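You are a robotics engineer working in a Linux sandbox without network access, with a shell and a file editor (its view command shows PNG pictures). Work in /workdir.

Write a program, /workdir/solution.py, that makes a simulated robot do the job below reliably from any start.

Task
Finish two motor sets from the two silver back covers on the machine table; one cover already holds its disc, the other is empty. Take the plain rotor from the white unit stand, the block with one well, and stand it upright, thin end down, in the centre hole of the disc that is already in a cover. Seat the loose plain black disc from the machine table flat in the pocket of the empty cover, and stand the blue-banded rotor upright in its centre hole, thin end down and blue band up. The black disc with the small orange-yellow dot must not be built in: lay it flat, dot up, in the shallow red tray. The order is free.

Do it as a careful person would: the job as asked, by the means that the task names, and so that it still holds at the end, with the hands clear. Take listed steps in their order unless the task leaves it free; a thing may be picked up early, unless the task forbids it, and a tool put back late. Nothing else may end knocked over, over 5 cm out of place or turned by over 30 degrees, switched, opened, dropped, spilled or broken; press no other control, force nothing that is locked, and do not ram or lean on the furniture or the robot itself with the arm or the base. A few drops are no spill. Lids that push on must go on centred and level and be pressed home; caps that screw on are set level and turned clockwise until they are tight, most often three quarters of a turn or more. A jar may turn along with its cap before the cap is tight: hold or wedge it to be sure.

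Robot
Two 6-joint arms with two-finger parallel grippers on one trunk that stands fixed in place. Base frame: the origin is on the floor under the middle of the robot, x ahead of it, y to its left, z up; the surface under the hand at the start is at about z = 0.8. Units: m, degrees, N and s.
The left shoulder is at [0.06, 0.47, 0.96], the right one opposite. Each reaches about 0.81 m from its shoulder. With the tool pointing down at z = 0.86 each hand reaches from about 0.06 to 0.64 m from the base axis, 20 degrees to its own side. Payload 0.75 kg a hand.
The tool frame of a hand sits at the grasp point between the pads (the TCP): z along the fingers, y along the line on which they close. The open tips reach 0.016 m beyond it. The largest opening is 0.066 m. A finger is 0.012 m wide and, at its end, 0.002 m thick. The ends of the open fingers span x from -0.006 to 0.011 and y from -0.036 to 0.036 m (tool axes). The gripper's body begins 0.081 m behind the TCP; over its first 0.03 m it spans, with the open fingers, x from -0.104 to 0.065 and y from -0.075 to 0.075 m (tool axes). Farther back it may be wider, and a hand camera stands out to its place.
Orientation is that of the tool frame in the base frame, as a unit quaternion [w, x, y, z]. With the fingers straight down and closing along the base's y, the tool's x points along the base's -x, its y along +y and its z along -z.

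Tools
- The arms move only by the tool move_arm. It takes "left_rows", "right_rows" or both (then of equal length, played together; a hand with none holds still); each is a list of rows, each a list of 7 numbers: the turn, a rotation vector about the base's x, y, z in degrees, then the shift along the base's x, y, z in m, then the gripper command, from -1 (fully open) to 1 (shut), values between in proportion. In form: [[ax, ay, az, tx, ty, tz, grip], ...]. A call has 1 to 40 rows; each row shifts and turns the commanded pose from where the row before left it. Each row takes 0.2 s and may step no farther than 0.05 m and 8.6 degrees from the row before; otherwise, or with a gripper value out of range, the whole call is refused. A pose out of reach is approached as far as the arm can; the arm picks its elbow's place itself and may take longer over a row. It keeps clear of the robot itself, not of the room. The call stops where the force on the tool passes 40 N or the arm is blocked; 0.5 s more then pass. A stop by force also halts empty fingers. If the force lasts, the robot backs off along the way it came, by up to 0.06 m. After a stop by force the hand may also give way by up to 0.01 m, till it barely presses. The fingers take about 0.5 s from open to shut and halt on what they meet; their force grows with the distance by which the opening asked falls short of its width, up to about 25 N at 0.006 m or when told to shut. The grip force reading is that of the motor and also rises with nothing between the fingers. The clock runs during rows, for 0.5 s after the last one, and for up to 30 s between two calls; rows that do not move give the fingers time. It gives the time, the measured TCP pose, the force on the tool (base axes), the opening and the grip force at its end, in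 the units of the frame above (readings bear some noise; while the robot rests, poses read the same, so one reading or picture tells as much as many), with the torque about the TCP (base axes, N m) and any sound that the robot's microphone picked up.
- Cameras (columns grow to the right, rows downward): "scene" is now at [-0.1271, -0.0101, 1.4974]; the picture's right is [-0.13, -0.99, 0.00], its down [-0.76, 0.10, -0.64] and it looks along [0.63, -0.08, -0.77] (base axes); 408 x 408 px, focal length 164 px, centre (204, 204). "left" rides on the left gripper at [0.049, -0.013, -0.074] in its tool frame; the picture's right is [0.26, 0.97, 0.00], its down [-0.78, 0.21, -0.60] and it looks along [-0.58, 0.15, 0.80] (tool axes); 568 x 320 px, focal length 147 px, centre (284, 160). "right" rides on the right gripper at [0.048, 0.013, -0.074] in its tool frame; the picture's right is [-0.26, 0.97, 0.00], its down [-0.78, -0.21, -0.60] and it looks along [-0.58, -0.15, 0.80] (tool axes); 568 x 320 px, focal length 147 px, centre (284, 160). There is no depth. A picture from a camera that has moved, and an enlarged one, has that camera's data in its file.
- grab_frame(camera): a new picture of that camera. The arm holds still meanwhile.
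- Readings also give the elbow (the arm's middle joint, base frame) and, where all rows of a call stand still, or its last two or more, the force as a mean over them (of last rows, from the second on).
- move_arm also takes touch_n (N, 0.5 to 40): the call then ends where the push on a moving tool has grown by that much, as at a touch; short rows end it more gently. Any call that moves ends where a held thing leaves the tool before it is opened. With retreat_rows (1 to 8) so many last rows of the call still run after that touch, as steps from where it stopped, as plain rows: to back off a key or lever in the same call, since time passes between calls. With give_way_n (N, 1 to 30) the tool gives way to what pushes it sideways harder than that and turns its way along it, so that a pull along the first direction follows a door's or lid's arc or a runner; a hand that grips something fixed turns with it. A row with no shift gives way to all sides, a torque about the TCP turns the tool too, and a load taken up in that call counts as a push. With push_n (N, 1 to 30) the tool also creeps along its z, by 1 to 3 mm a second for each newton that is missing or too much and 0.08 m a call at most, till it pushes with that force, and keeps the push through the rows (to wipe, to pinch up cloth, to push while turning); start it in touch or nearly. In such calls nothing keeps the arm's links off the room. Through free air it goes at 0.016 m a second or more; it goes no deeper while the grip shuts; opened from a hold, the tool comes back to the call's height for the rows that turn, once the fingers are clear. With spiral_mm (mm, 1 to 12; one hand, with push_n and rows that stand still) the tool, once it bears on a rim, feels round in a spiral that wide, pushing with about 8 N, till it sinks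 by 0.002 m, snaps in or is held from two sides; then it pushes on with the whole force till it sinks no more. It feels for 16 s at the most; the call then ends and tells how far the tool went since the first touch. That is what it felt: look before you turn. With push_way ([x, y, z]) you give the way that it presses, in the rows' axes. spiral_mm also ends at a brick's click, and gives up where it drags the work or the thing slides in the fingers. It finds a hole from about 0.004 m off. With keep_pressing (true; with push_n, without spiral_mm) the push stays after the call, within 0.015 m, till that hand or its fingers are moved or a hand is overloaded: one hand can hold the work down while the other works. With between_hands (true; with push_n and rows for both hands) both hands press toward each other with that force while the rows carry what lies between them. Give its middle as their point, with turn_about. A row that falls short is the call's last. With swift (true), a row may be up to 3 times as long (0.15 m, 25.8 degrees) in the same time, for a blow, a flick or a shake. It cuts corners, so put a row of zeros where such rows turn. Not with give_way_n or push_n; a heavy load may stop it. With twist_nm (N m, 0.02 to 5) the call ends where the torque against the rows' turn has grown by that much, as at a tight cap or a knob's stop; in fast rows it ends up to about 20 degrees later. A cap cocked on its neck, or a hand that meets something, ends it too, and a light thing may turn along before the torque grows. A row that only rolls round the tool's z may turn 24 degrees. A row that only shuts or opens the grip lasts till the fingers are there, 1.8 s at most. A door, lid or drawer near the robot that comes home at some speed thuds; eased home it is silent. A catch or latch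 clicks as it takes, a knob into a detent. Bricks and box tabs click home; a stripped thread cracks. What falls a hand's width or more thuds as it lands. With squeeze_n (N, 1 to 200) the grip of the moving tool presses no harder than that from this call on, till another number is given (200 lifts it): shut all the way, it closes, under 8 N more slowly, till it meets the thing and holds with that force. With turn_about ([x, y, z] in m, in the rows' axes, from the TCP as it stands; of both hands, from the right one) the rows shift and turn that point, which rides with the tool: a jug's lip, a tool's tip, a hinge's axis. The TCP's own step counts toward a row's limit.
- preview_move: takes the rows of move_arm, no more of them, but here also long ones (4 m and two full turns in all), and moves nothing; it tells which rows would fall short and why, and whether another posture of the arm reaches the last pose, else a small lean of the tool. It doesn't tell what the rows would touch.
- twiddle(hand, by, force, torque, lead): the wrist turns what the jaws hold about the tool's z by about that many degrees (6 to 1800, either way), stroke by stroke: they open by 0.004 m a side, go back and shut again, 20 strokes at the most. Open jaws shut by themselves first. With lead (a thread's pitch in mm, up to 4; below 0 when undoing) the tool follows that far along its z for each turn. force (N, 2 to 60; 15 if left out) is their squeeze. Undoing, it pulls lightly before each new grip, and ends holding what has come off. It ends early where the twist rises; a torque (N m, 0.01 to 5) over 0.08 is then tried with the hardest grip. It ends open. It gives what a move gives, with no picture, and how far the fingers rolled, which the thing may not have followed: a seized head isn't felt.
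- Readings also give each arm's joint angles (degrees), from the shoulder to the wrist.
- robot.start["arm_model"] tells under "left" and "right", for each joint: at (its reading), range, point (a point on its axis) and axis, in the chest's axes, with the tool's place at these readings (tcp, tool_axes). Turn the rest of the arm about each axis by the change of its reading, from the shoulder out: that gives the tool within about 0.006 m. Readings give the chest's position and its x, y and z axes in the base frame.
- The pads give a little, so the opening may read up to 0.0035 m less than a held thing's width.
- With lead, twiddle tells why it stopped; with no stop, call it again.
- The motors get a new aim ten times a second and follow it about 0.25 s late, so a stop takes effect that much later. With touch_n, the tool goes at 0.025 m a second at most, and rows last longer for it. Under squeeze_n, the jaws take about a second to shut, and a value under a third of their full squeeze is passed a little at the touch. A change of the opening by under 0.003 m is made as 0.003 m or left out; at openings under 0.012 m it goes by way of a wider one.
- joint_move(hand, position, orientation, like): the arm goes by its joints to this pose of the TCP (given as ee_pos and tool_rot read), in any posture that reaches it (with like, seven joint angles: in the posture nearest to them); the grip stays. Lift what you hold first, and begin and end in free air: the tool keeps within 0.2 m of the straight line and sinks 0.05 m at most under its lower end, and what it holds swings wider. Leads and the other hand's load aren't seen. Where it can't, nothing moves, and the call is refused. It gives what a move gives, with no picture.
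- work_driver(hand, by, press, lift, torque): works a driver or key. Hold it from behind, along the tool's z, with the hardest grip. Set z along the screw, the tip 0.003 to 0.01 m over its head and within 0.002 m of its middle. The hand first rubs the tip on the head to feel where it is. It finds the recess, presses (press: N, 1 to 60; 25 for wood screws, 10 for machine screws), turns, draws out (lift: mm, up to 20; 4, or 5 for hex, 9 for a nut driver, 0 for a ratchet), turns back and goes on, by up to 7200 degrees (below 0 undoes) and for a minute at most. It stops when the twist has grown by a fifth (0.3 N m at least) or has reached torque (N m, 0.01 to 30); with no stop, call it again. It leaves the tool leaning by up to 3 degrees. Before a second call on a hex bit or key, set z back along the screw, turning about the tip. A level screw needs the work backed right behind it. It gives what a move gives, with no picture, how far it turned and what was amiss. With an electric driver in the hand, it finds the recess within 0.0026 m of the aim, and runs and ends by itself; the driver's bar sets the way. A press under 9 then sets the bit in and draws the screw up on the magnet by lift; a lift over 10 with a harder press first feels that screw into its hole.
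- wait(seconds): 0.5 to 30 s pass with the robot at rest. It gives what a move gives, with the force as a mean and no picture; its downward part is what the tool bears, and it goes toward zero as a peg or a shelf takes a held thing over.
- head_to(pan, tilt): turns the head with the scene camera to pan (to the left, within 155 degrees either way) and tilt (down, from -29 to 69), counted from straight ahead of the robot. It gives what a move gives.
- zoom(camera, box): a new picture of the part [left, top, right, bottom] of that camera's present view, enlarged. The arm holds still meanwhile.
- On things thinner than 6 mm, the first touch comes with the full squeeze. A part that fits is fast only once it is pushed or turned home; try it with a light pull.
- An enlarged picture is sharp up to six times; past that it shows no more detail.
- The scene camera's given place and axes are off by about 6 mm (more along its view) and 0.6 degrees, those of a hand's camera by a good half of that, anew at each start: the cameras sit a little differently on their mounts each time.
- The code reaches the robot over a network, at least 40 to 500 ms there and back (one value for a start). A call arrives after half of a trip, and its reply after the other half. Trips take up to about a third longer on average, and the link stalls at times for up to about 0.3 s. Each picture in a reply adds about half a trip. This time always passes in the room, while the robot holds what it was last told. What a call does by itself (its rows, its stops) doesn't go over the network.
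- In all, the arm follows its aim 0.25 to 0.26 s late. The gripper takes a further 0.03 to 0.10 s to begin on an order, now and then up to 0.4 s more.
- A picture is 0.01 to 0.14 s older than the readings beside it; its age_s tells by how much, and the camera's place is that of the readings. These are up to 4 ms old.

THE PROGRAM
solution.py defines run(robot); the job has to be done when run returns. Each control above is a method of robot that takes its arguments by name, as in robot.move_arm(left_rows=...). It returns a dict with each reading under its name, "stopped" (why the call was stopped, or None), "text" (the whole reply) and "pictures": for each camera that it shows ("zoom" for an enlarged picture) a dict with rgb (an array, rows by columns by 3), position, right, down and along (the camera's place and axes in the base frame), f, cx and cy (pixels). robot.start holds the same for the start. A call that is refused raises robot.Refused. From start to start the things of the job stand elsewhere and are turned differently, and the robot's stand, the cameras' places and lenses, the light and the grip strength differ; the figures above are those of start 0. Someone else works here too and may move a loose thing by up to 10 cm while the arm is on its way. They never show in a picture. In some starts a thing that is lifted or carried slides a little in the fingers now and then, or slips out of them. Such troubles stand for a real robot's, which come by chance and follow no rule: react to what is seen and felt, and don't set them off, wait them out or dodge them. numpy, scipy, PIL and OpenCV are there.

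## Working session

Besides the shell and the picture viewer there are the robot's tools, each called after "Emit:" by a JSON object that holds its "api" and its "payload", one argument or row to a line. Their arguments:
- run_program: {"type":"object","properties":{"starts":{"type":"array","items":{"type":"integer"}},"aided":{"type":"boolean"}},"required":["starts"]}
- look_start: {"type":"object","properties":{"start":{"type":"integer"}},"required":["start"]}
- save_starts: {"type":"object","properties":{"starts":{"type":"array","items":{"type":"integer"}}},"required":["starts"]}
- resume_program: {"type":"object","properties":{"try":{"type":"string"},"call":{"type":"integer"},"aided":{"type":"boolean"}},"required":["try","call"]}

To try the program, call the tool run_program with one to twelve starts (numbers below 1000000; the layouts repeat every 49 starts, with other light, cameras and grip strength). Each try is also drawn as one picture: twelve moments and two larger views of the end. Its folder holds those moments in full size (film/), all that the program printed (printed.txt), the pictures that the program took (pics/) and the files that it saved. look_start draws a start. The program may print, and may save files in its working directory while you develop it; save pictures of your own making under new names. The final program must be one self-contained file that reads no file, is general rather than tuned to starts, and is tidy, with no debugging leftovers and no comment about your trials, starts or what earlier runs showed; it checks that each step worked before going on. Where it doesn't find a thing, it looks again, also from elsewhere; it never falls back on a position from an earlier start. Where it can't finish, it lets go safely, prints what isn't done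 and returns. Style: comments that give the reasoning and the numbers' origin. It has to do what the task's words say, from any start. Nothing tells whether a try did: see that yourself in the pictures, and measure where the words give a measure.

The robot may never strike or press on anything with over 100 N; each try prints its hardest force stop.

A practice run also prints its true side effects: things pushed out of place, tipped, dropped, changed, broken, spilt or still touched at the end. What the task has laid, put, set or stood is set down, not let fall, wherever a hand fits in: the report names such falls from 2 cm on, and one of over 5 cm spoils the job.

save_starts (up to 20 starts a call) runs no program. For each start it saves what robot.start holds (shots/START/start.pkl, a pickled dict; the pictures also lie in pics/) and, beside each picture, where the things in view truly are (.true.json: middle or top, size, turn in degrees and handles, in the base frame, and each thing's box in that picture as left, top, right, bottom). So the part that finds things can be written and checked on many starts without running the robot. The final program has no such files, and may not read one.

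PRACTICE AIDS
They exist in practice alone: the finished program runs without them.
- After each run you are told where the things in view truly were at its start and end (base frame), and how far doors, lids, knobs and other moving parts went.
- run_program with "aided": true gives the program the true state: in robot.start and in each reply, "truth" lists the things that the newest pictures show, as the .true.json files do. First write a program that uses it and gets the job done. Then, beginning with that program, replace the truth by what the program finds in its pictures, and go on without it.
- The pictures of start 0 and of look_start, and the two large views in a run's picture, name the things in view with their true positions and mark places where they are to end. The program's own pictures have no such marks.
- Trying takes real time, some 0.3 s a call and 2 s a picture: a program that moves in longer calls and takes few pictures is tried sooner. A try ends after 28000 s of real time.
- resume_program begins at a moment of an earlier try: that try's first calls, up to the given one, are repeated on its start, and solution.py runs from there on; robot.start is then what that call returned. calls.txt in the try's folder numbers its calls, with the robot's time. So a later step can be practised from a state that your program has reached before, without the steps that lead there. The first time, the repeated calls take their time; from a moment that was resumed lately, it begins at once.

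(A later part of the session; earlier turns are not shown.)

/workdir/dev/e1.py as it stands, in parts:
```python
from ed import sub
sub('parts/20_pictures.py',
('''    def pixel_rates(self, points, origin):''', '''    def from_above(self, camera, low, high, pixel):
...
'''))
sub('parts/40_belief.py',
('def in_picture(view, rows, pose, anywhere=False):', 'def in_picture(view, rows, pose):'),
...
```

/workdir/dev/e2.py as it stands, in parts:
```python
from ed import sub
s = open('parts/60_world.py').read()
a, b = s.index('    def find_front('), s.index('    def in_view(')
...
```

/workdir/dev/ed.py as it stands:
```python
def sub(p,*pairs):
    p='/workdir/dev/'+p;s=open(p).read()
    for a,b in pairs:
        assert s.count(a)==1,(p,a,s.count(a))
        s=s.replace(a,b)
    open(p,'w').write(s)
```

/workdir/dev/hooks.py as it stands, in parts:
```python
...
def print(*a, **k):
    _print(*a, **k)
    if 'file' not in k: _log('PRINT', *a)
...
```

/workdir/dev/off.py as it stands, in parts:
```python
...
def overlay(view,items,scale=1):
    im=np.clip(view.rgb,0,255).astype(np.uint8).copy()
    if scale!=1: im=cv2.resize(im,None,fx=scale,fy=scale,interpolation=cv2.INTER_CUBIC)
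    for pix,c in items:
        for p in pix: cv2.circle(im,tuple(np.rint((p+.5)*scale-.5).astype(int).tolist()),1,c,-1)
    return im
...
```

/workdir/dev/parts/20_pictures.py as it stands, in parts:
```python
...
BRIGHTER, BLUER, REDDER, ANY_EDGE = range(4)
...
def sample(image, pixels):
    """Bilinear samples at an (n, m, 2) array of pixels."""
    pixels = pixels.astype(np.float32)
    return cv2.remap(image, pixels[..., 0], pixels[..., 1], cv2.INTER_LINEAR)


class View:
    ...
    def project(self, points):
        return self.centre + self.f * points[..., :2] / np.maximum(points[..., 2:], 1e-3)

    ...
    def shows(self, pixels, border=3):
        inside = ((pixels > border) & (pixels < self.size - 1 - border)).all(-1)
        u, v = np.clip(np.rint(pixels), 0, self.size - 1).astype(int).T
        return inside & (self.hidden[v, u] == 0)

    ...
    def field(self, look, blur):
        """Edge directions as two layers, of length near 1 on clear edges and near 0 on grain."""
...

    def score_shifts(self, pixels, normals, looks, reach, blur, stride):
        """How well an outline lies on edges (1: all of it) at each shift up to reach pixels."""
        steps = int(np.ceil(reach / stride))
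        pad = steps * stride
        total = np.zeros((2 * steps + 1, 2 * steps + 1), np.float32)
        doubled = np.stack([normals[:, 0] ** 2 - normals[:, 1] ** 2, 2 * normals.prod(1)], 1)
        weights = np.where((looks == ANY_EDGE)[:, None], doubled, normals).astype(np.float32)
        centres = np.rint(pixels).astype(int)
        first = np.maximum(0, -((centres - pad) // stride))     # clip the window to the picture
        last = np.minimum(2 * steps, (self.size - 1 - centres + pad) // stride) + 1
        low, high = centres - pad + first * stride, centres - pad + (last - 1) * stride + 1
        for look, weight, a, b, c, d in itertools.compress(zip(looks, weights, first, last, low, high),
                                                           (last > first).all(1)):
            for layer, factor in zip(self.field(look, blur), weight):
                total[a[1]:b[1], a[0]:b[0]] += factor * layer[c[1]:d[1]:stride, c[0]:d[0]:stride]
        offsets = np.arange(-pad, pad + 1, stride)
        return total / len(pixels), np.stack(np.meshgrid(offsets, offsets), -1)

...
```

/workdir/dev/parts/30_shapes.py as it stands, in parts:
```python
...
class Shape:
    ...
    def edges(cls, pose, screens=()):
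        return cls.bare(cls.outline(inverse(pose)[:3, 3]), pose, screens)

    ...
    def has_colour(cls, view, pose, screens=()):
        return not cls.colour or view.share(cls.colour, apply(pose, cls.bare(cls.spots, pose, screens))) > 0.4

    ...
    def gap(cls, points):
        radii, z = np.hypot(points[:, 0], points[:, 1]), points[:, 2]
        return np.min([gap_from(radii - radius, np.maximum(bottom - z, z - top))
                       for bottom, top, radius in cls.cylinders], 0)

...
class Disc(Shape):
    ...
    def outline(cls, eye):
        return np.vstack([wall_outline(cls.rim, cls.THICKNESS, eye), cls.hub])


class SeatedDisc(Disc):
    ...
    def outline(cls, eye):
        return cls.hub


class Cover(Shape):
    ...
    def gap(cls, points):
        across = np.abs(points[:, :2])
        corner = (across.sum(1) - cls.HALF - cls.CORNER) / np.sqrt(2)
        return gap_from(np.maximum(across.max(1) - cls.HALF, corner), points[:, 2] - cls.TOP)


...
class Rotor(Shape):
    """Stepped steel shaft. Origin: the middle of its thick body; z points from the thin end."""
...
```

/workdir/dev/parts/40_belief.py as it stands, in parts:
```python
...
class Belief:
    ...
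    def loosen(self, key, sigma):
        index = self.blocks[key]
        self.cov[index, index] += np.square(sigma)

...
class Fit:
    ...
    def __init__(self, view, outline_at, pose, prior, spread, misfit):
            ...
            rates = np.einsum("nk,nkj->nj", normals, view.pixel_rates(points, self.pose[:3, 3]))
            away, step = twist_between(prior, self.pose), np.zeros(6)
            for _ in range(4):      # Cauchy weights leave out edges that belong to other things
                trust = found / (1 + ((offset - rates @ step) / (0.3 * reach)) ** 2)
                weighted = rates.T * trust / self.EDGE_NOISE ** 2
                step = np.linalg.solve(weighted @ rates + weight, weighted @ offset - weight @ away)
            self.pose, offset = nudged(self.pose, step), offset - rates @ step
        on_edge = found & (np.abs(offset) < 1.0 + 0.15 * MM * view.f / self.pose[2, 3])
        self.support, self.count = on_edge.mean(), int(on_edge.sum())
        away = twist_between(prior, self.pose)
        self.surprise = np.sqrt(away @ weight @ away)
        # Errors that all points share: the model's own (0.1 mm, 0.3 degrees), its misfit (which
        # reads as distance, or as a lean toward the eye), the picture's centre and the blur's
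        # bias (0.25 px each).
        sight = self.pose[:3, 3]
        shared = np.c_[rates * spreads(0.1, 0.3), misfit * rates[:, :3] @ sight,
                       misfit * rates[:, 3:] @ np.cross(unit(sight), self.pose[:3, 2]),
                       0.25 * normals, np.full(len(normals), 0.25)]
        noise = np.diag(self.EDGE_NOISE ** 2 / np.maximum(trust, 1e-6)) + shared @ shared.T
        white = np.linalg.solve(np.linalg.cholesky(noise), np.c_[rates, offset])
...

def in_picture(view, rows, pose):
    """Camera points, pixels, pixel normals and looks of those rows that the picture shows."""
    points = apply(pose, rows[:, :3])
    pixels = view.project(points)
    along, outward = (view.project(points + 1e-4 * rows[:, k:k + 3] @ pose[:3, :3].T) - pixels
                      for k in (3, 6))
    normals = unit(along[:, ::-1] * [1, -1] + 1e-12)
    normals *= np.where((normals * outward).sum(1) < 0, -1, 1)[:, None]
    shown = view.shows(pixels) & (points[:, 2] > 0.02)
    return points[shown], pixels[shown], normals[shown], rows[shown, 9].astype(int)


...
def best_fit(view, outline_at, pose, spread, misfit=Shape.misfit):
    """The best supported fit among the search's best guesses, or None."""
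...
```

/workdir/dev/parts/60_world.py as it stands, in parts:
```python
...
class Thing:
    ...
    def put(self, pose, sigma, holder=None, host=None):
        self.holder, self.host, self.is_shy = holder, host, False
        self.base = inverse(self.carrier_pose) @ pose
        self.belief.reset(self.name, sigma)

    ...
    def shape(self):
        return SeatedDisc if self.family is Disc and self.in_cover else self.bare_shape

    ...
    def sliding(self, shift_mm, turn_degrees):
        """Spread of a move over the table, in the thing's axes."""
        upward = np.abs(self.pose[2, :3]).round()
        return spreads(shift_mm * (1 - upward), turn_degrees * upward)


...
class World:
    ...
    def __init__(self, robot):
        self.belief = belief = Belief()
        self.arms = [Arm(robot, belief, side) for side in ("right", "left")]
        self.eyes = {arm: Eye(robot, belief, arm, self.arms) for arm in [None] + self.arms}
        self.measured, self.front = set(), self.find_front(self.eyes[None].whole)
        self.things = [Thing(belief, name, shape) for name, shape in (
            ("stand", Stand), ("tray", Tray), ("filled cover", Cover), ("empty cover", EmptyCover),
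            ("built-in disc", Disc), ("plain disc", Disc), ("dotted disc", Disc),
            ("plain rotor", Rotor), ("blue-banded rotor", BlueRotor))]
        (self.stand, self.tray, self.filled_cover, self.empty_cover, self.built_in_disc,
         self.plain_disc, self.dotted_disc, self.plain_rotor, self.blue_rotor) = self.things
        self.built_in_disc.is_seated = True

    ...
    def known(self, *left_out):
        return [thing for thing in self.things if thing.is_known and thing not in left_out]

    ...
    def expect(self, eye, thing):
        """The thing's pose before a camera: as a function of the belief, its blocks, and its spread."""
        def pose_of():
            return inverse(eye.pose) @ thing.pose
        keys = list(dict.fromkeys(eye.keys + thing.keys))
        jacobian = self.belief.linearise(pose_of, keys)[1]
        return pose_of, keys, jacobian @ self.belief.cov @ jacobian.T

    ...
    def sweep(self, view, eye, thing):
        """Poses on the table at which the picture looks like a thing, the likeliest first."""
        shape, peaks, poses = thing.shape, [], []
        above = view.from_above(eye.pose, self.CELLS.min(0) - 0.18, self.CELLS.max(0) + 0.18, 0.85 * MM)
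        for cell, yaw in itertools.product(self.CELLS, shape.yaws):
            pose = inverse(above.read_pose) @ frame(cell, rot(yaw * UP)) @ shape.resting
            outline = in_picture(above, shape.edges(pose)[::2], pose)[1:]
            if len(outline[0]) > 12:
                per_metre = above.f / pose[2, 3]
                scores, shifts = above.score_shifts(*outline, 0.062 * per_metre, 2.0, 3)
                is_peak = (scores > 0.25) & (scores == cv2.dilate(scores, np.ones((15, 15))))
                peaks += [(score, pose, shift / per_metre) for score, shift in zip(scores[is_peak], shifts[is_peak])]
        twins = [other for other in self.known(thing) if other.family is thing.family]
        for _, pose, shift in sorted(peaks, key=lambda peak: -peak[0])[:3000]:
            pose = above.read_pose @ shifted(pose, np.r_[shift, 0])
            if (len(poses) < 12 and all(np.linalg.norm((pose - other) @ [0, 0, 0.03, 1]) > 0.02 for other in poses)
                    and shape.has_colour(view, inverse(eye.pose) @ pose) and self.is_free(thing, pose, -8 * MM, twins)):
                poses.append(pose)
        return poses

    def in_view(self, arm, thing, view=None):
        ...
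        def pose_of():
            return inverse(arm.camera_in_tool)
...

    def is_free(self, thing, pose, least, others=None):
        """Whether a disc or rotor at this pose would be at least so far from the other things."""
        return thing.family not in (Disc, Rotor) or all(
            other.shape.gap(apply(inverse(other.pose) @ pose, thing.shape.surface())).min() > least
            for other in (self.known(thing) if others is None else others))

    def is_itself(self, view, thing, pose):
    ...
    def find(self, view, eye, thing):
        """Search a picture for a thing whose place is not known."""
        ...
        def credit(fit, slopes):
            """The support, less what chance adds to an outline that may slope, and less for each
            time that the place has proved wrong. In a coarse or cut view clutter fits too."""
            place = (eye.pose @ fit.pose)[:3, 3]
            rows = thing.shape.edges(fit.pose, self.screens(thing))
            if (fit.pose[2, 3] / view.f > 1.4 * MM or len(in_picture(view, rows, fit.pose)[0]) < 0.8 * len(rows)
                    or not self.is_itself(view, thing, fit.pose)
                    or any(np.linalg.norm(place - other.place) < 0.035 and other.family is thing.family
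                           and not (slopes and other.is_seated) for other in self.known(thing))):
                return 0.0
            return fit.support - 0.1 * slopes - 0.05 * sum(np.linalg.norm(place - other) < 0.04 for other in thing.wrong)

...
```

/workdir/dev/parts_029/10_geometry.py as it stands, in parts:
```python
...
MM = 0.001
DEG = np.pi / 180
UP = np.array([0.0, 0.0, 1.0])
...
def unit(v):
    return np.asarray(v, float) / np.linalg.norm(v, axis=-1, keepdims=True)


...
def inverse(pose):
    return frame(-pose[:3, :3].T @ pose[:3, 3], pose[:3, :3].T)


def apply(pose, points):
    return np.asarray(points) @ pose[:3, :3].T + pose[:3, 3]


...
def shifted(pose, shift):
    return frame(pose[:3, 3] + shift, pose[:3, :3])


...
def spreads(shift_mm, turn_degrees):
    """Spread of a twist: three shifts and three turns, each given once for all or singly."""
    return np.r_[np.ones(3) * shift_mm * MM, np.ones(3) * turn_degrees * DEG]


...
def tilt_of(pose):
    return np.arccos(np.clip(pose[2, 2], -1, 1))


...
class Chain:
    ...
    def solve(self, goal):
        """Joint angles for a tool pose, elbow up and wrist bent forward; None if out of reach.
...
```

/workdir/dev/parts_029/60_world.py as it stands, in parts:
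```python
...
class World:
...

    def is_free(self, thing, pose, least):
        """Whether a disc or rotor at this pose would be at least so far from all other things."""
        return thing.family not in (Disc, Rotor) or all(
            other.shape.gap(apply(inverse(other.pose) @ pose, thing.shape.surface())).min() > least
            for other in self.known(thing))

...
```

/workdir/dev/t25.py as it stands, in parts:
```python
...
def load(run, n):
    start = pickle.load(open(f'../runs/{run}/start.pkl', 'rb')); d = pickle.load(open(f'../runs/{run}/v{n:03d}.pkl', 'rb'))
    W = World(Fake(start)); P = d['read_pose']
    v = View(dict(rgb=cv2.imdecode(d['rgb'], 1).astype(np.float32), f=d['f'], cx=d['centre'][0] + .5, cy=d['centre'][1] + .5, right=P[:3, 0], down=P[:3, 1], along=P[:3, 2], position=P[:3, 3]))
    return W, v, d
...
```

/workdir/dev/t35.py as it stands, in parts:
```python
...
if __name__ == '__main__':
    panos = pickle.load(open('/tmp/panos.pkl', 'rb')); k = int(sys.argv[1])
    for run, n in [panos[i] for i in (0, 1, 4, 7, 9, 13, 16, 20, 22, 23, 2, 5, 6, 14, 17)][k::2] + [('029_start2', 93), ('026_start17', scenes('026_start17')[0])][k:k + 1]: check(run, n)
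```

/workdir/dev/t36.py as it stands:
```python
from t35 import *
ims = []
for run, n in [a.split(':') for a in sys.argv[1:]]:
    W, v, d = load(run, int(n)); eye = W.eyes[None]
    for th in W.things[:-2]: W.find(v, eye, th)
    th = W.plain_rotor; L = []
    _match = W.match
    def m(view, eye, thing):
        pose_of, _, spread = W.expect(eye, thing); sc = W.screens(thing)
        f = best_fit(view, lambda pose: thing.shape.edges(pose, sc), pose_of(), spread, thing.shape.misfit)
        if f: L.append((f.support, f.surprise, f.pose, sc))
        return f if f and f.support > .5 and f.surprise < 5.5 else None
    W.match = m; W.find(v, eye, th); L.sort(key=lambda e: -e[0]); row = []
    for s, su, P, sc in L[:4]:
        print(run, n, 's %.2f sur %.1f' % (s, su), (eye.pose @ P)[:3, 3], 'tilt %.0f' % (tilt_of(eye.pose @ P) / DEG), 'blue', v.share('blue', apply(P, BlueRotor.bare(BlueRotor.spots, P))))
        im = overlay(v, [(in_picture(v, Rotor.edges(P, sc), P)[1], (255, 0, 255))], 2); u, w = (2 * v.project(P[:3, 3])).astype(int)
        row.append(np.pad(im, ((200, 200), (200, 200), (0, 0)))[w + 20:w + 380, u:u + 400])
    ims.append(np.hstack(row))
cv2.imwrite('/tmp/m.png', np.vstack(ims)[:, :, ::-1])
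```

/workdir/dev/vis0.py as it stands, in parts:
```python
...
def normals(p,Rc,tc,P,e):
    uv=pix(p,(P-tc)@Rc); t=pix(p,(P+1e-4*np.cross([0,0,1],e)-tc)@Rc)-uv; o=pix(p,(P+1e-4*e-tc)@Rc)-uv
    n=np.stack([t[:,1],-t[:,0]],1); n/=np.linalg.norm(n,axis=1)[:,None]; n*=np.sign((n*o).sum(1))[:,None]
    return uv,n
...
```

View /tmp/m.png

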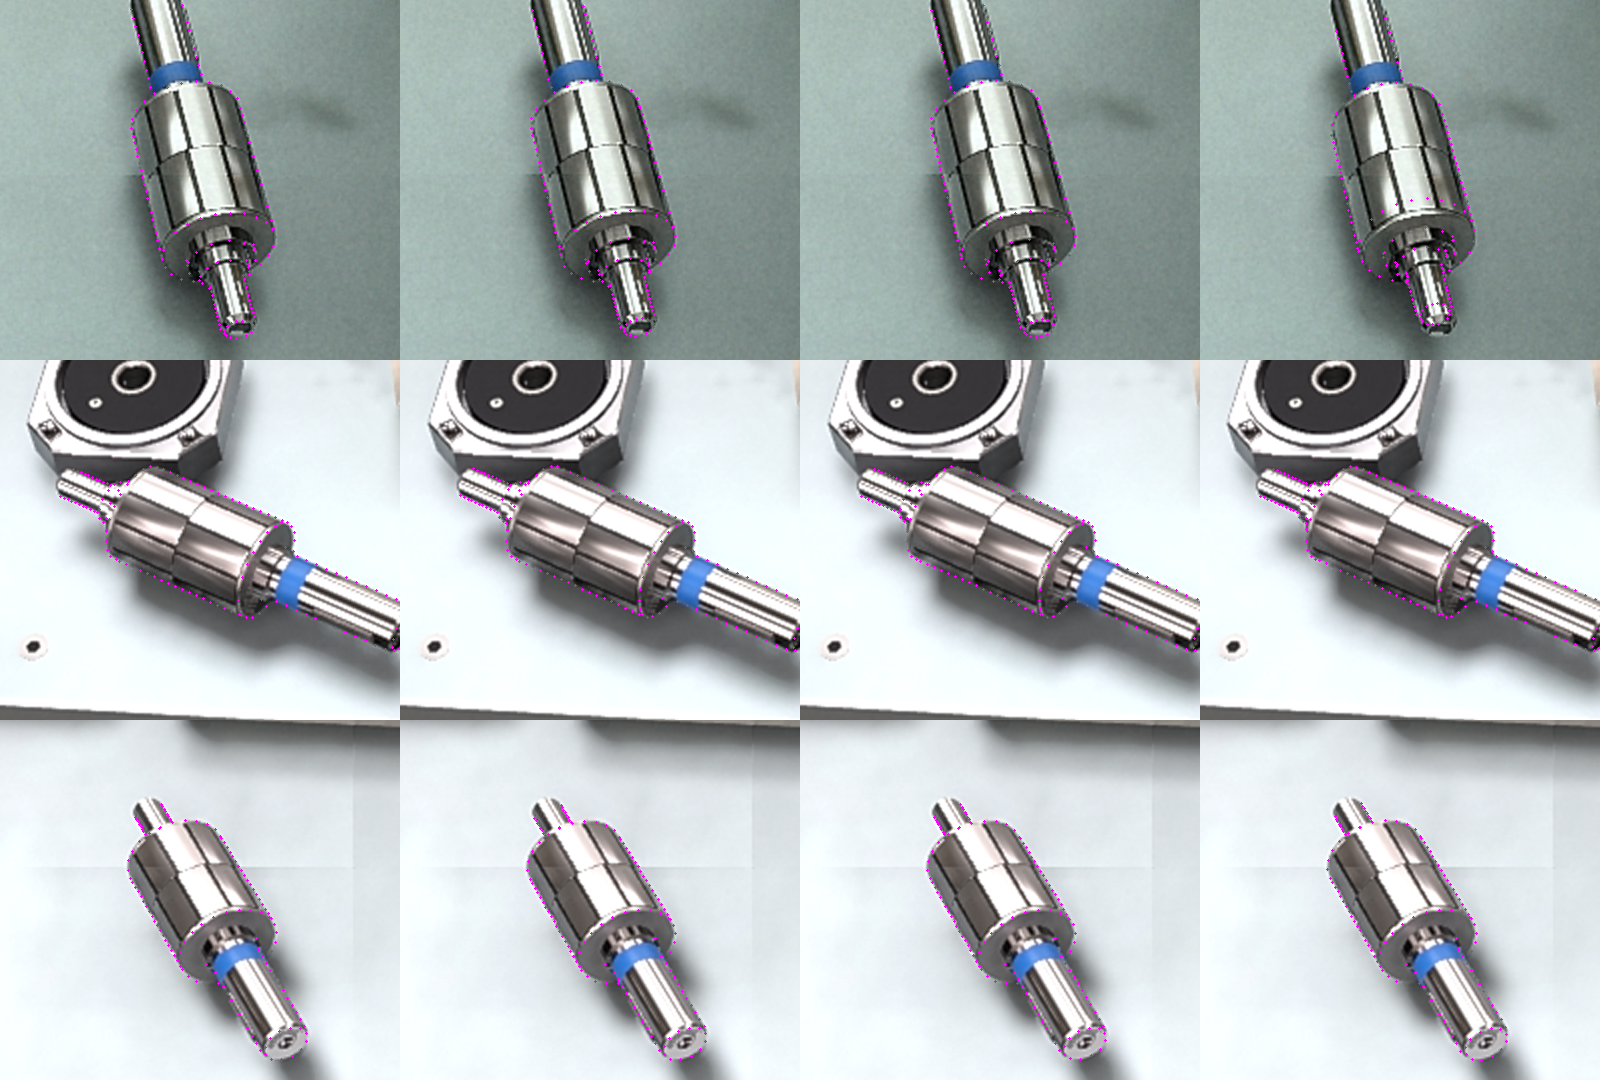

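```bash
cd /workdir/dev; python - <<'EOF'
from ed import sub
sub('parts/60_world.py',
('''            ("plain rotor", Rotor), ("blue-banded rotor", BlueRotor))]''', '''            ("blue-banded rotor", BlueRotor), ("plain rotor", Rotor))]'''),
('self.plain_disc, self.dotted_disc, self.plain_rotor, self.blue_rotor) = self.things', 'self.plain_disc, self.dotted_disc, self.blue_rotor, self.plain_rotor) = self.things'))
EOF
sed -i 's/W.things\[:-2\]/W.things[:-1]/' t36.py; OMP_NUM_THREADS=1 python t36.py 028_start20:11 029_start4:51 029_start4:65
```

```text
028_start20 11 s 0.72 sur 1.7 [ 0.45 -0.26  0.82] tilt 89 blue 0.8823529411764706
028_start20 11 s 0.72 sur 3.4 [ 0.45 -0.26  0.82] tilt 90 blue 0.9117647058823529
028_start20 11 s 0.71 sur 0.4 [ 0.45 -0.26  0.82] tilt 90 blue 0.9090909090909091
028_start20 11 s 0.65 sur 4.1 [ 0.44 -0.25  0.83] tilt 97 blue 0.9166666666666666
029_start4 51 s 0.68 sur 3.6 [0.33 0.18 0.82] tilt 90 blue 0.9411764705882353
029_start4 51 s 0.67 sur 5.3 [0.32 0.18 0.82] tilt 89 blue 0.9117647058823529
029_start4 51 s 0.66 sur 1.8 [0.33 0.18 0.81] tilt 90 blue 0.9411764705882353
029_start4 51 s 0.65 sur 3.1 [0.21 0.51 0.85] tilt 69 blue 0.0
029_start4 65 s 0.80 sur 3.9 [0.4  0.41 0.82] tilt 89 blue 0.8235294117647058
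029_start4 65 s 0.78 sur 2.3 [0.41 0.42 0.81] tilt 90 blue 0.8529411764705882
029_start4 65 s 0.75 sur 0.5 [0.4  0.41 0.82] tilt 90 blue 0.7941176470588235
029_start4 65 s 0.74 sur 5.0 [0.4  0.41 0.82] tilt 88 blue 0.8235294117647058
```

View /tmp/m.png

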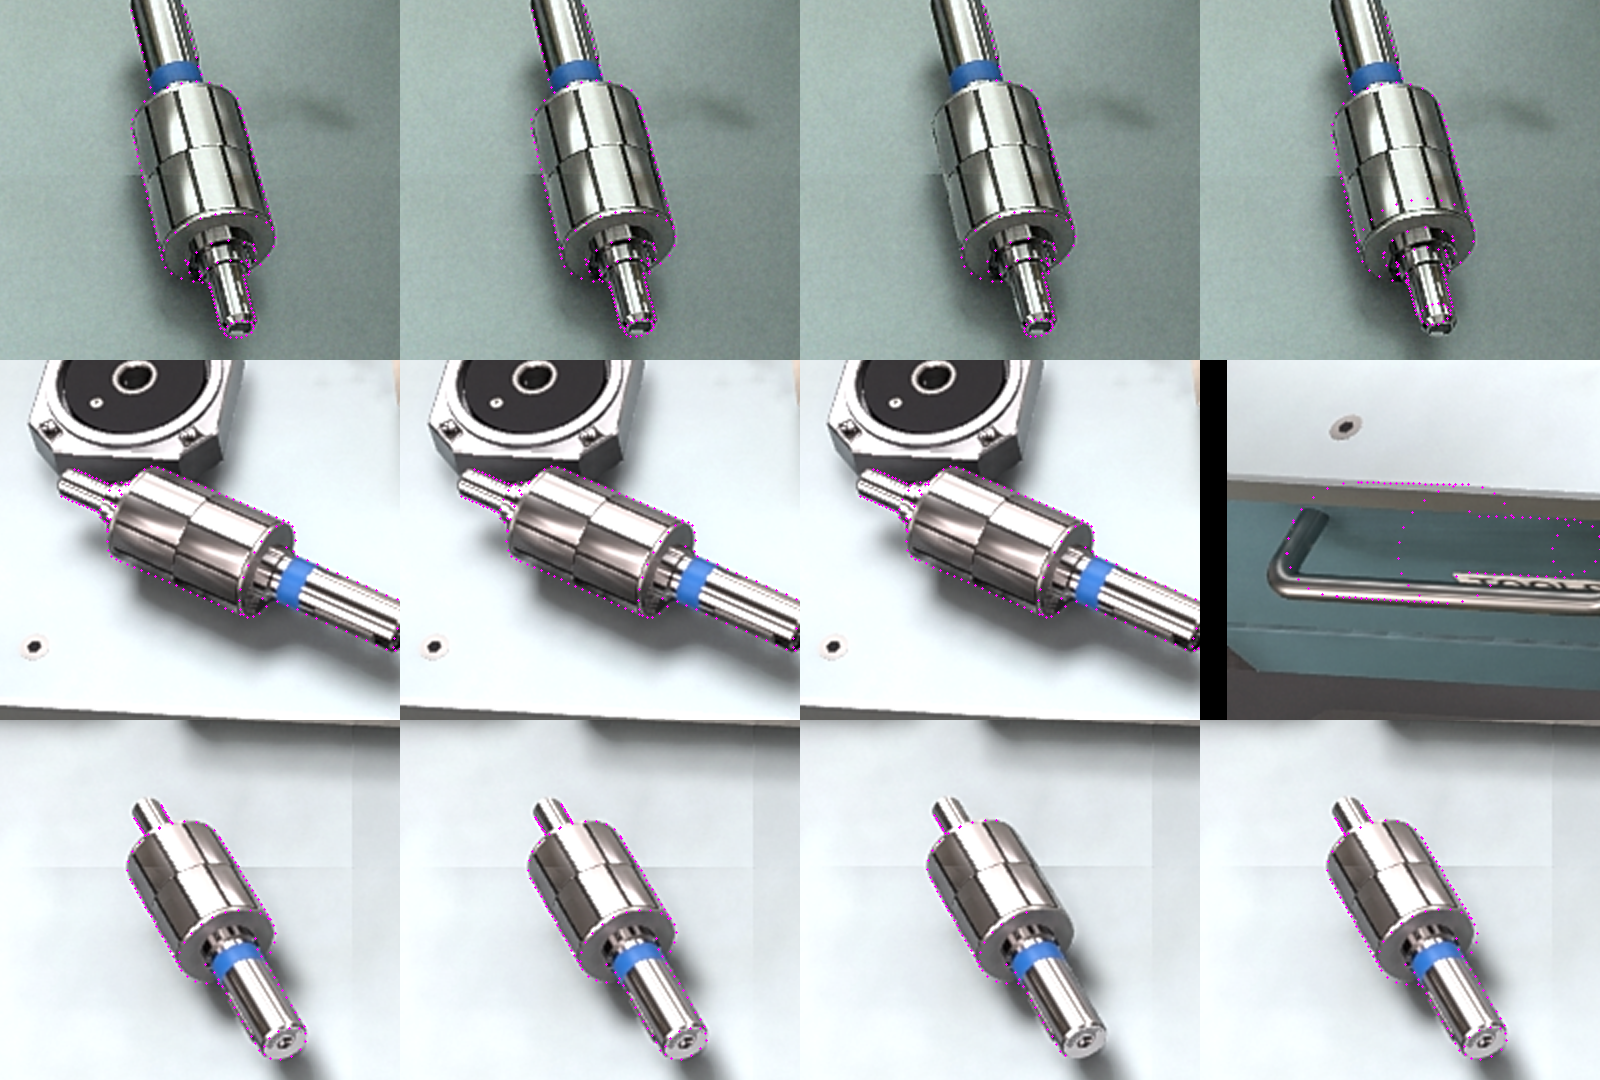

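```bash
cd /workdir/dev; python - <<'EOF'
from ed import sub
sub('parts/60_world.py',
('''    def is_free(self, thing, pose, least, others=None):''', '''    def is_free(self, thing, pose, least):'''),
('''            for other in (self.known(thing) if others is None else others))
''', '''            for other in self.known(thing))
'''),
('''        twins = [other for other in self.known(thing) if other.family is thing.family]
        for _, pose, shift in sorted(peaks, key=lambda peak: -peak[0])[:3000]:
            pose = above.read_pose @ shifted(pose, np.r_[shift, 0])
            if (len(poses) < 12 and all(np.linalg.norm((pose - other) @ [0, 0, 0.03, 1]) > 0.02 for other in poses)
                    and shape.has_colour(view, inverse(eye.pose) @ pose) and self.is_free(thing, pose, -8 * MM, twins)):
                poses.append(pose)
        return poses
''', '''        twins = [inverse(other.pose) for other in self.known(thing) if other.family is thing.family]
        for _, pose, shift in sorted(peaks, key=lambda peak: -peak[0])[:3000]:
            pose = above.read_pose @ shifted(pose, np.r_[shift, 0])
            if (len(poses) < 12 and pose[0, 3] > self.front - 15 * MM
                    and all(np.linalg.norm((pose - other) @ [0, 0, 0.03, 1]) > 0.02 for other in poses)
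                    and all(shape.gap((into @ pose)[None, :3, 3]) > 5 * MM for into in twins)
                    and shape.has_colour(view, inverse(eye.pose) @ pose)):
                poses.append(pose)
        return poses
'''))
EOF
OMP_NUM_THREADS=1 python t36.py 028_start20:11 029_start4:51 029_start4:65
```

```text
028_start20 11 s 0.55 sur 2.4 [0.58 0.13 0.84] tilt 78 blue 0.0
028_start20 11 s 0.52 sur 2.1 [0.59 0.13 0.84] tilt 75 blue 0.0
028_start20 11 s 0.51 sur 2.8 [0.56 0.13 0.85] tilt 75 blue 0.0
028_start20 11 s 0.51 sur 1.9 [0.59 0.13 0.83] tilt 87 blue 0.0
029_start4 51 s 0.61 sur 2.1 [0.58 0.13 0.84] tilt 77 blue 0.0
029_start4 51 s 0.58 sur 1.4 [0.59 0.13 0.83] tilt 80 blue 0.0
029_start4 51 s 0.54 sur 2.1 [0.56 0.13 0.85] tilt 82 blue 0.0
029_start4 51 s 0.48 sur 4.0 [ 0.68 -0.39  0.82] tilt 90 blue 0.0
029_start4 65 s 0.58 sur 1.8 [0.58 0.13 0.84] tilt 80 blue 0.0
029_start4 65 s 0.57 sur 1.7 [0.59 0.13 0.83] tilt 77 blue 0.0
029_start4 65 s 0.57 sur 2.2 [0.56 0.13 0.85] tilt 81 blue 0.0
029_start4 65 s 0.52 sur 4.7 [0.38 0.22 0.87] tilt 40 blue 0.0
```

View /tmp/m.png

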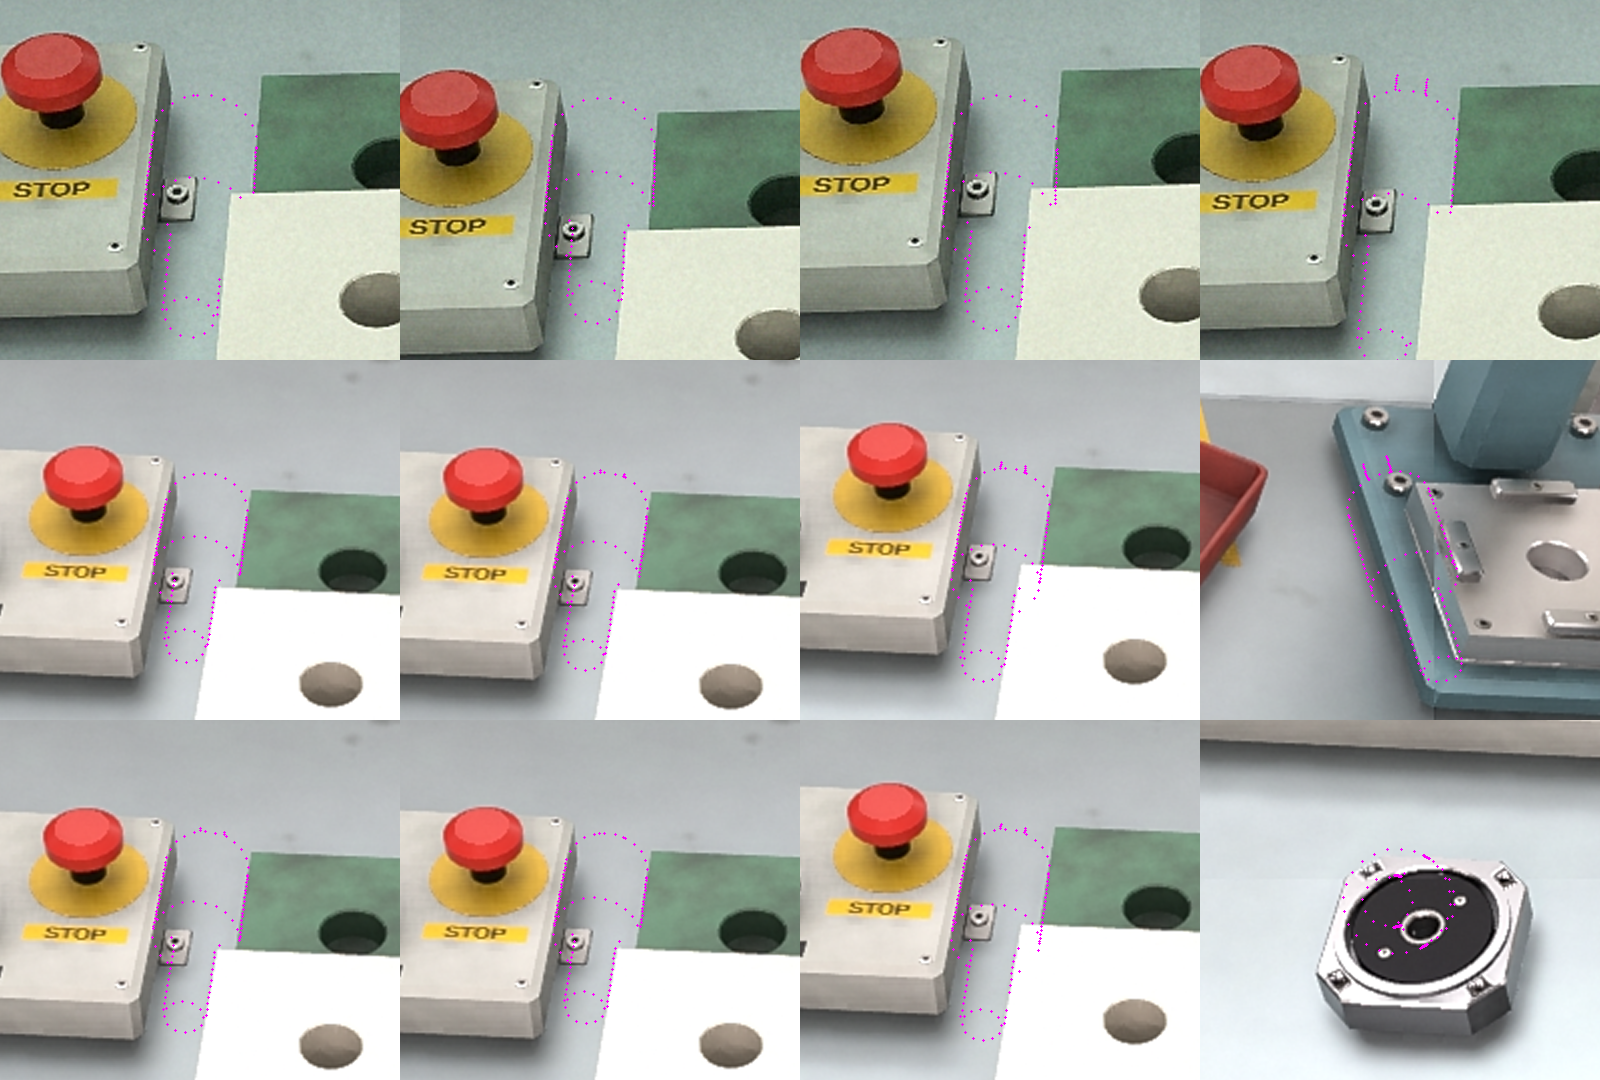

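```bash
cd /workdir/dev; python - <<'EOF'
from ed import sub
sub('parts/20_pictures.py',
('''    def score_shifts(self''', '''    def stripes(self, points, way):
        """How well the edges at these points run along a way: from -1, across it, to 1."""
        pixels = self.project(points)
        shown = self.shows(pixels)
        du, dv = unit(self.project(points + 1e-4 * way) - pixels)[shown].T
        cos, sin = (sample(layer, pixels[None, shown])[0] for layer in self.field(ANY_EDGE, 1.2))
        return np.mean((dv ** 2 - du ** 2) * cos - 2 * du * dv * sin)

    def score_shifts(self'''))
EOF
cat > t37.py <<'EOF'
from t35 import *
def stripes(v, P):
    eye = inverse(P)[:3, 3]; side = unit(np.cross(UP, eye)); front = np.cross(side, UP)
    out = []
    for b, t, r in Rotor.cylinders[[3, 5]]:
        pts = np.array([r * (np.sin(a) * side + np.cos(a) * front) + h * UP for a in np.linspace(-.9, .9, 13) for h in np.linspace(b + .006, t - .004, 8)])
        out.append(v.stripes(apply(P, pts), P[:3, 2]))
    return np.round(out, 2)
panos = pickle.load(open('/tmp/panos.pkl', 'rb'))
for run, n in [panos[i] for i in (0, 1, 4, 7, 9, 13, 16, 20, 10, 18)][int(sys.argv[1])::2]:
    W, v, d = load(run, n); eye = W.eyes[None]; th = W.plain_rotor
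    T = [np.array(x['centre']) for x in d['truth'] if 'rotor' in x['name']]; row = []
    for p in W.sweep(v, eye, th):
        th.put(p, spreads(.3, .2)); W.belief.loosen(th.name, th.sliding(8, 6)); pose_of, _, sp = W.expect(eye, th)
        f = best_fit(v, Rotor.edges, pose_of(), sp, .03); dist = min(np.linalg.norm(apply(p, .013 * UP) - c) for c in T)
        try: row.append('%s%s/%.2f' % ('*' if dist < .022 else '~' if dist < .08 else '', stripes(v, inverse(eye.pose) @ p), f.support if f else 0))
        except Exception as e: row.append('x')
    print(run, n, ' '.join(row))
EOF
export OMP_NUM_THREADS=1 OPENBLAS_NUM_THREADS=1; (python t37.py 0 > /tmp/a.txt 2>&1 &  python t37.py 1 > /tmp/b.txt 2>&1; wait); cat /tmp/a.txt /tmp/b.txt | sed 's/  */ /g; s/\[ /[/g; s/ \]/]/g; s/0\././g'
```

```text
028_start20 11 *[.69 .46]/.71 [.43 .59]/.38 *[.62 .28]/.50 [.14 .23]/.43 [.16 .46]/.38 [.43 .31]/.31 *[.45 .06]/.52 [.45 .67]/.29 [.21 .04]/.37 [.12 -.01]/.34 [.14 -.02]/.33 [.29 .22]/.44
029_start1 54 [.43 .51]/.50 [.67 .52]/.48 *[.68 .83]/.68 [.68 -.04]/.41 [.45 .67]/.41 *[.51 .35]/.68 [.3 -.01]/.39 [.62 .13]/.42 [.11 .39]/.54 [.36 .53]/.46 [.12 .2]/.30 [.17 .52]/.50
029_start2 26 *[.56 .56]/.75 *[.41 .86]/.82 [.44 .61]/.50 ~[.65 .22]/.50 *[.35 .33]/.82 [.1 .5]/.53 [.08 .21]/.37 [.16 .16]/.37 ~[.51 .48]/.62 [.44 .54]/.51 [.38 .11]/.36 ~[.34 .4]/.81
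029_start3 72 *[.73 .84]/.76 [.42 .66]/.46 *[.5 .51]/.70 [.19 .15]/.38 [.49 .59]/.48 [.22 .05]/.45 [.49 .25]/.46 [.34 .1]/.34 ~[.36 .41]/.71 [.11 .34]/.35 [.52 .33]/.40 [.1 -.]/.34
029_start2 87 *[.55 .55]/.79 [.42 .62]/.56 ~[.62 .23]/.48 [.14 .24]/.34 [.13 .48]/.53 [.18 .12]/.35 [.12 .45]/.54 [.44 .58]/.56 [.15 -.05]/.44 [.03 -.19]/.45 [.52 .28]/.44 [.25 .38]/.44
029_start1 8 [.47 .51]/.50 [.69 .44]/.47 *[.63 .79]/.69 *[.59 .39]/.50 [.69 -.03]/.44 [.49 -.1]/.42 *[.59 .42]/.70 [.43 .66]/.45 [.69 .63]/.47 *[.38 .32]/.47 *[.58 .51]/.70 [.62 .12]/.44
029_start1 102 *[.48 .74]/.79 [.43 .51]/.50 ~[.4 .47]/.79 [.7 .47]/.48 [.66 .04]/.42 ~[.48 .22]/.53 [.43 .67]/.41 *[.47 .55]/.64 [.24 -.01]/.40 [.64 .15]/.46 [.13 .46]/.50 [.35 .65]/.42
029_start3 20 *[.43 .82]/.77 *[.57 .44]/.53 [.43 .65]/.49 [.2 .17]/.33 ~[.35 .44]/.77 ~[.55 .39]/.34 *[.29 .2]/.41 ~[.5 .2]/.39 [.06 .41]/.47 [.42 -.08]/.42 [.48 .5]/.47 *[.35 .19]/.40
029_start4 23 *[.74 .85]/.69 *[.38 .62]/.65 [.52 .62]/.45 [.39 .61]/.48 [.21 .24]/.42 [.41 .12]/.38 [.51 .39]/.38 [.03 -.14]/.36 [.04 -.14]/.20 [-.05 .45]/.19 [.44 .4]/.30 ~[.26 .19]/.67
029_start3 181 [.41 .64]/.46 [.16 .29]/.41 [.22 .06]/.47 [.2 .15]/.37 ~[.1 -.12]/.45 [.21 .03]/.42 [.21 .15]/.38 [.1 .33]/.50 [.36 .46]/.42 ~[.22 -.02]/.45 [.34 .1]/.34 [.1 -.]/.26
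```

```bash
cd /workdir/dev; python - <<'EOF'
from ed import sub
sub('parts/40_belief.py',
('''        self.support, self.count = on_edge.mean(), int(on_edge.sum())
''', '''        self.support, self.count = on_edge.mean(), int(on_edge.sum())
        self.least_support = np.linalg.eigvals(np.linalg.solve(normals.T @ normals + np.eye(2),
                                                               normals.T * on_edge @ normals)).real.min()
'''))
s=open('t37.py').read()
s=s.replace("'%s%s/%.2f' %","'%s%.2f/%.2f/%.2f' %").replace("stripes(v, inverse(eye.pose) @ p), f.support if f else 0)","stripes(v, f.pose).min(), f.support, f.least_support)")
s+='''
    if run=='028_start20':
        p=W.sweep(v, eye, th)[2]; ims=[]
        for sl in 0,1:
            th.put(p, spreads(.3, .2)); W.belief.loosen(th.name, th.sliding(8, 6)); W.belief.loosen(th.name, sl*spreads(8,(8,8,0))); pose_of, _, sp = W.expect(eye, th)
            f = best_fit(v, Rotor.edges, pose_of(), sp, .03); P=f.pose; print(f.support, f.least_support, (eye.pose@P)[:3,3], tilt_of(eye.pose@P)/DEG)
            im = overlay(v, [(in_picture(v, Rotor.edges(P), P)[1], (255, 0, 255))], 4); u, w = (4 * v.project(P[:3, 3])).astype(int); ims.append(im[w-200:w+200,u-450:u+550])
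        cv2.imwrite('/tmp/m.png', np.vstack(ims)[:, :, ::-1])
'''
open('t37.py','w').write(s)
EOF
export OMP_NUM_THREADS=1 OPENBLAS_NUM_THREADS=1; (python t37.py 0 > /tmp/a.txt 2>&1 &  python t37.py 1 > /tmp/b.txt 2>&1; wait); cat /tmp/a.txt /tmp/b.txt | sed 's/  */ /g; s/\[ /[/g; s/ \]/]/g; s/0\././g'
```

```text
028_start20 11 *.44/.71/.56 .43/.38/.09 *.22/.50/.49 .13/.43/.04 .42/.38/.05 .07/.31/.01 *.28/.52/.43 .43/.29/.09 .43/.37/.09 -.02/.34/.05 -.02/.33/.05 .14/.44/.04
.5038167938931297 .49035869651454794 [.45 -.25 .82] 9.23485649497201
.5343511450381679 .5190211802128271 [.46 -.25 .81] 91.15561601231158
029_start1 54 .40/.50/.03 .44/.48/.03 *.67/.68/.52 -.07/.41/.02 .45/.41/.08 *.67/.68/.53 -.10/.39/.02 .45/.42/.01 .49/.54/.16 .47/.46/.18 .16/.30/.03 .47/.50/.18
029_start2 26 *.51/.75/.51 *.48/.82/.66 .54/.50/.11 ~.25/.50/.28 *.39/.82/.69 .47/.53/.08 .10/.37/.04 .17/.37/.05 ~.51/.62/.36 .54/.51/.13 .15/.36/.09 ~.49/.81/.66
029_start3 72 *.70/.76/.53 .50/.46/.15 *.53/.70/.45 .11/.38/.07 .43/.48/.16 .25/.45/.08 .21/.46/.09 .11/.34/.09 ~.53/.71/.45 .30/.35/.18 .34/.40/.17 -.00/.34/.07
029_start2 87 *.49/.79/.59 .46/.56/.10 ~.28/.48/.28 .12/.34/.08 .50/.53/.06 .11/.35/.05 .47/.54/.09 .46/.56/.10 -.04/.44/.28 .23/.45/.04 .22/.44/.06 .30/.44/.16
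029_start1 8 .47/.50/.02 .51/.47/.02 *.68/.69/.43 *.30/.50/.47 -.03/.44/.03 -.08/.42/.02 *.42/.70/.43 .43/.45/.12 .48/.47/.02 *.38/.47/.40 *.68/.70/.44 .47/.44/.01
029_start1 102 *.43/.79/.67 .38/.50/.02 ~.43/.79/.63 .52/.48/.03 -.08/.42/.02 ~.18/.53/.33 .48/.41/.12 *.48/.64/.39 -.11/.40/.02 .50/.46/.02 .50/.50/.18 .47/.42/.09
029_start3 20 *.51/.77/.65 *.44/.53/.40 .42/.49/.13 .17/.33/.05 ~.51/.77/.67 ~.22/.34/.18 *.19/.41/.08 ~.22/.39/.38 .42/.47/.08 .21/.42/.04 .42/.47/.10 *.19/.40/.13
029_start4 23 *.72/.69/.46 *.45/.65/.50 .49/.45/.07 .47/.48/.09 .17/.42/.04 .48/.38/.10 .47/.38/.10 .41/.36/.04 -.15/.20/.14 .09/.19/.17 .49/.30/.06 ~.45/.67/.52
029_start3 181 .50/.46/.13 .13/.41/.16 .13/.47/.15 .10/.37/.04 ~-.19/.45/.26 .17/.42/.04 .13/.38/.15 .41/.50/.12 .50/.42/.13 ~-.03/.45/.16 .11/.34/.09 -.01/.26/.06
```

View /tmp/m.png

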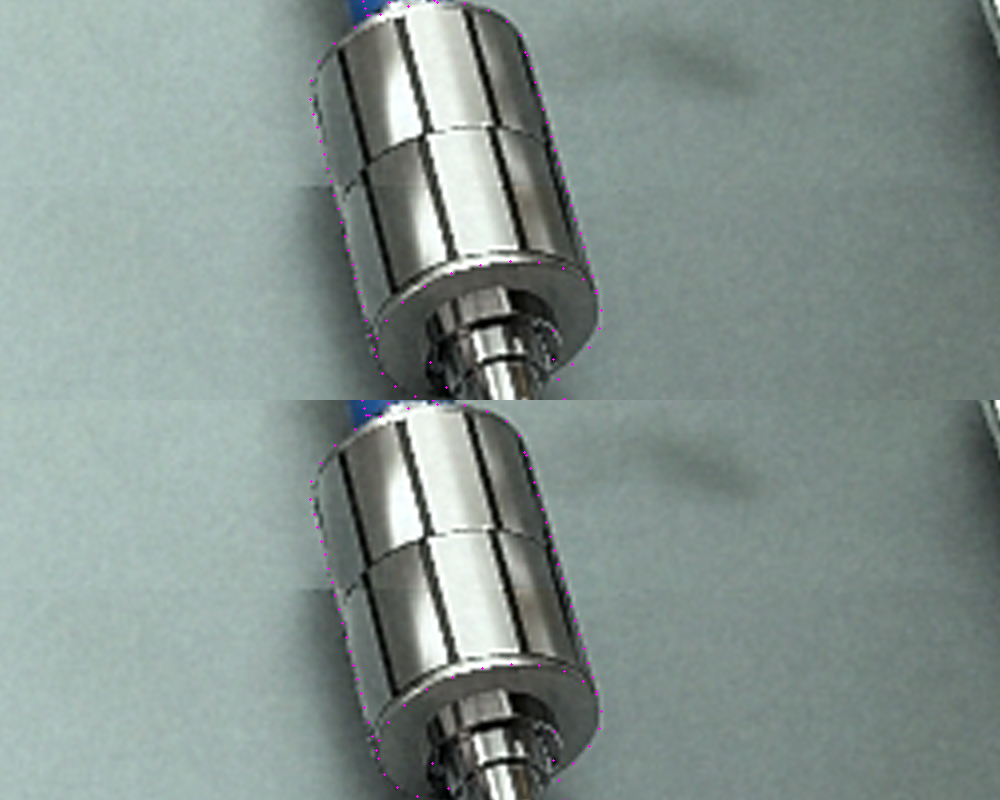

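```bash
cd /workdir/dev; python - <<'EOF'
from ed import sub
s=open('parts/20_pictures.py').read(); a,b=s.index('    def stripes('),s.index('    def score_shifts('); open('parts/20_pictures.py','w').write(s[:a]+s[b:])
sub('parts/20_pictures.py',
('def score_shifts(self, pixels, normals, looks, reach, blur, stride):', 'def score_shifts(self, pixels, normals, looks, reach, blur, stride, shares=1.0):'),
('''        weights = np.where((looks == ANY_EDGE)[:, None], doubled, normals).astype(np.float32)
''', '''        weights = (np.where(looks == ANY_EDGE, doubled.T, normals.T) * shares).T.astype(np.float32)
'''))
sub('parts/40_belief.py',
('''        self.least_support = np.linalg.eigvals(np.linalg.solve(normals.T @ normals + np.eye(2),
                                                               normals.T * on_edge @ normals)).real.min()
''', '''        self.even_support = np.mean(on_edge * evened(normals))
'''),
('''def in_picture(''', '''def evened(normals):
    """Weights by which a long outline's ends count as much as its sides. Straight clutter
    often fits the sides, but not the ends."""
    rarity = np.einsum("ni,ij,nj->n", normals, np.linalg.inv(normals.T @ normals + np.eye(2)), normals)
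    return rarity / rarity.mean()


def in_picture('''))
sub('parts/60_world.py',
('''            outline = in_picture(above, shape.edges(pose)[::2], pose)[1:]
            if len(outline[0]) > 12:
''', '''            _, pixels, normals, looks = in_picture(above, shape.edges(pose)[::2], pose)
            if len(pixels) > 12:
'''),
('above.score_shifts(*outline, 0.062 * per_metre, 2.0, 3)', 'above.score_shifts(pixels, normals, looks, 0.062 * per_metre, 2.0, 3, evened(normals))'),
('(scores > 0.25)', '(scores > 0.2)'))
s=open('t37.py').read()
s=s[:s.index("    if run=='028_start20'")].replace("'%s%.2f/%.2f/%.2f' %","'%s%.2f/%.2f' %").replace("stripes(v, f.pose).min(), f.support, f.least_support)","f.support, f.even_support)")
s=s.replace("th = W.plain_rotor\n","th = W.plain_rotor\n    W.find(v, eye, W.blue_rotor)\n").replace("if 'rotor' in x['name']]","if 'rotor' == x['name']]")
open('t37.py','w').write(s)
EOF
export OMP_NUM_THREADS=1 OPENBLAS_NUM_THREADS=1; (python t37.py 0 > /tmp/a.txt 2>&1 &  python t37.py 1 > /tmp/b.txt 2>&1; wait); cat /tmp/a.txt /tmp/b.txt | sed 's/  */ /g; s/\[ /[/g; s/ \]/]/g; s/0\././g'
```

```text
028_start20 11 .17/.24 .39/.28 .40/.29 .15/.25 .32/.33 .41/.28 *.57/.54 .40/.34 .25/.27 .35/.37 .19/.26 .38/.27
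029_start1 54 *.68/.65 .50/.33 .53/.37 .38/.42 .31/.22 .33/.32 *.68/.65 .31/.31 .38/.42 .33/.33 .39/.28 .47/.33
029_start2 26 *.81/.77 .52/.38 .37/.38 .28/.26 .51/.36 ~.42/.36 .53/.36 .19/.22 .37/.38 *.81/.77 .26/.26 .23/.19
029_start3 72 *.76/.71 .36/.37 .28/.24 .53/.38 .36/.37 ~.78/.74 .15/.27 .46/.35 .36/.38 .23/.24 .22/.22 .22/.19
029_start2 87 .27/.24 .53/.36 .35/.35 .56/.39 .29/.29 .18/.22 .21/.18 .43/.32 ~.45/.38 .22/.23 .27/.26 .26/.22
029_start1 8 *.70/.64 *.70/.64 .37/.41 .50/.32 .34/.32 .37/.39 .38/.39 .21/.26 .14/.25 .37/.27 .21/.22 .48/.33
029_start1 102 *.79/.76 ~.53/.47 .45/.46 .29/.20 .50/.32 .35/.37 .20/.27 ~.79/.75 .14/.23 .41/.44 .33/.33 .51/.36
029_start3 20 *.77/.74 .32/.28 .36/.37 .39/.39 .48/.34 .17/.25 .38/.39 .21/.26 .25/.22 .16/.20 .15/.27 .18/.15
029_start4 23 *.68/.62 .45/.30 .36/.30 ~.68/.62 .20/.33 .17/.22 .45/.33 .42/.28 .32/.35 .36/.37 .26/.25 .44/.41
029_start3 181 .33/.34 .33/.31 ~.43/.33 .20/.25 .16/.23 .42/.35 .49/.35 .36/.33 .15/.27 .20/.20 .23/.20 .44/.37
```

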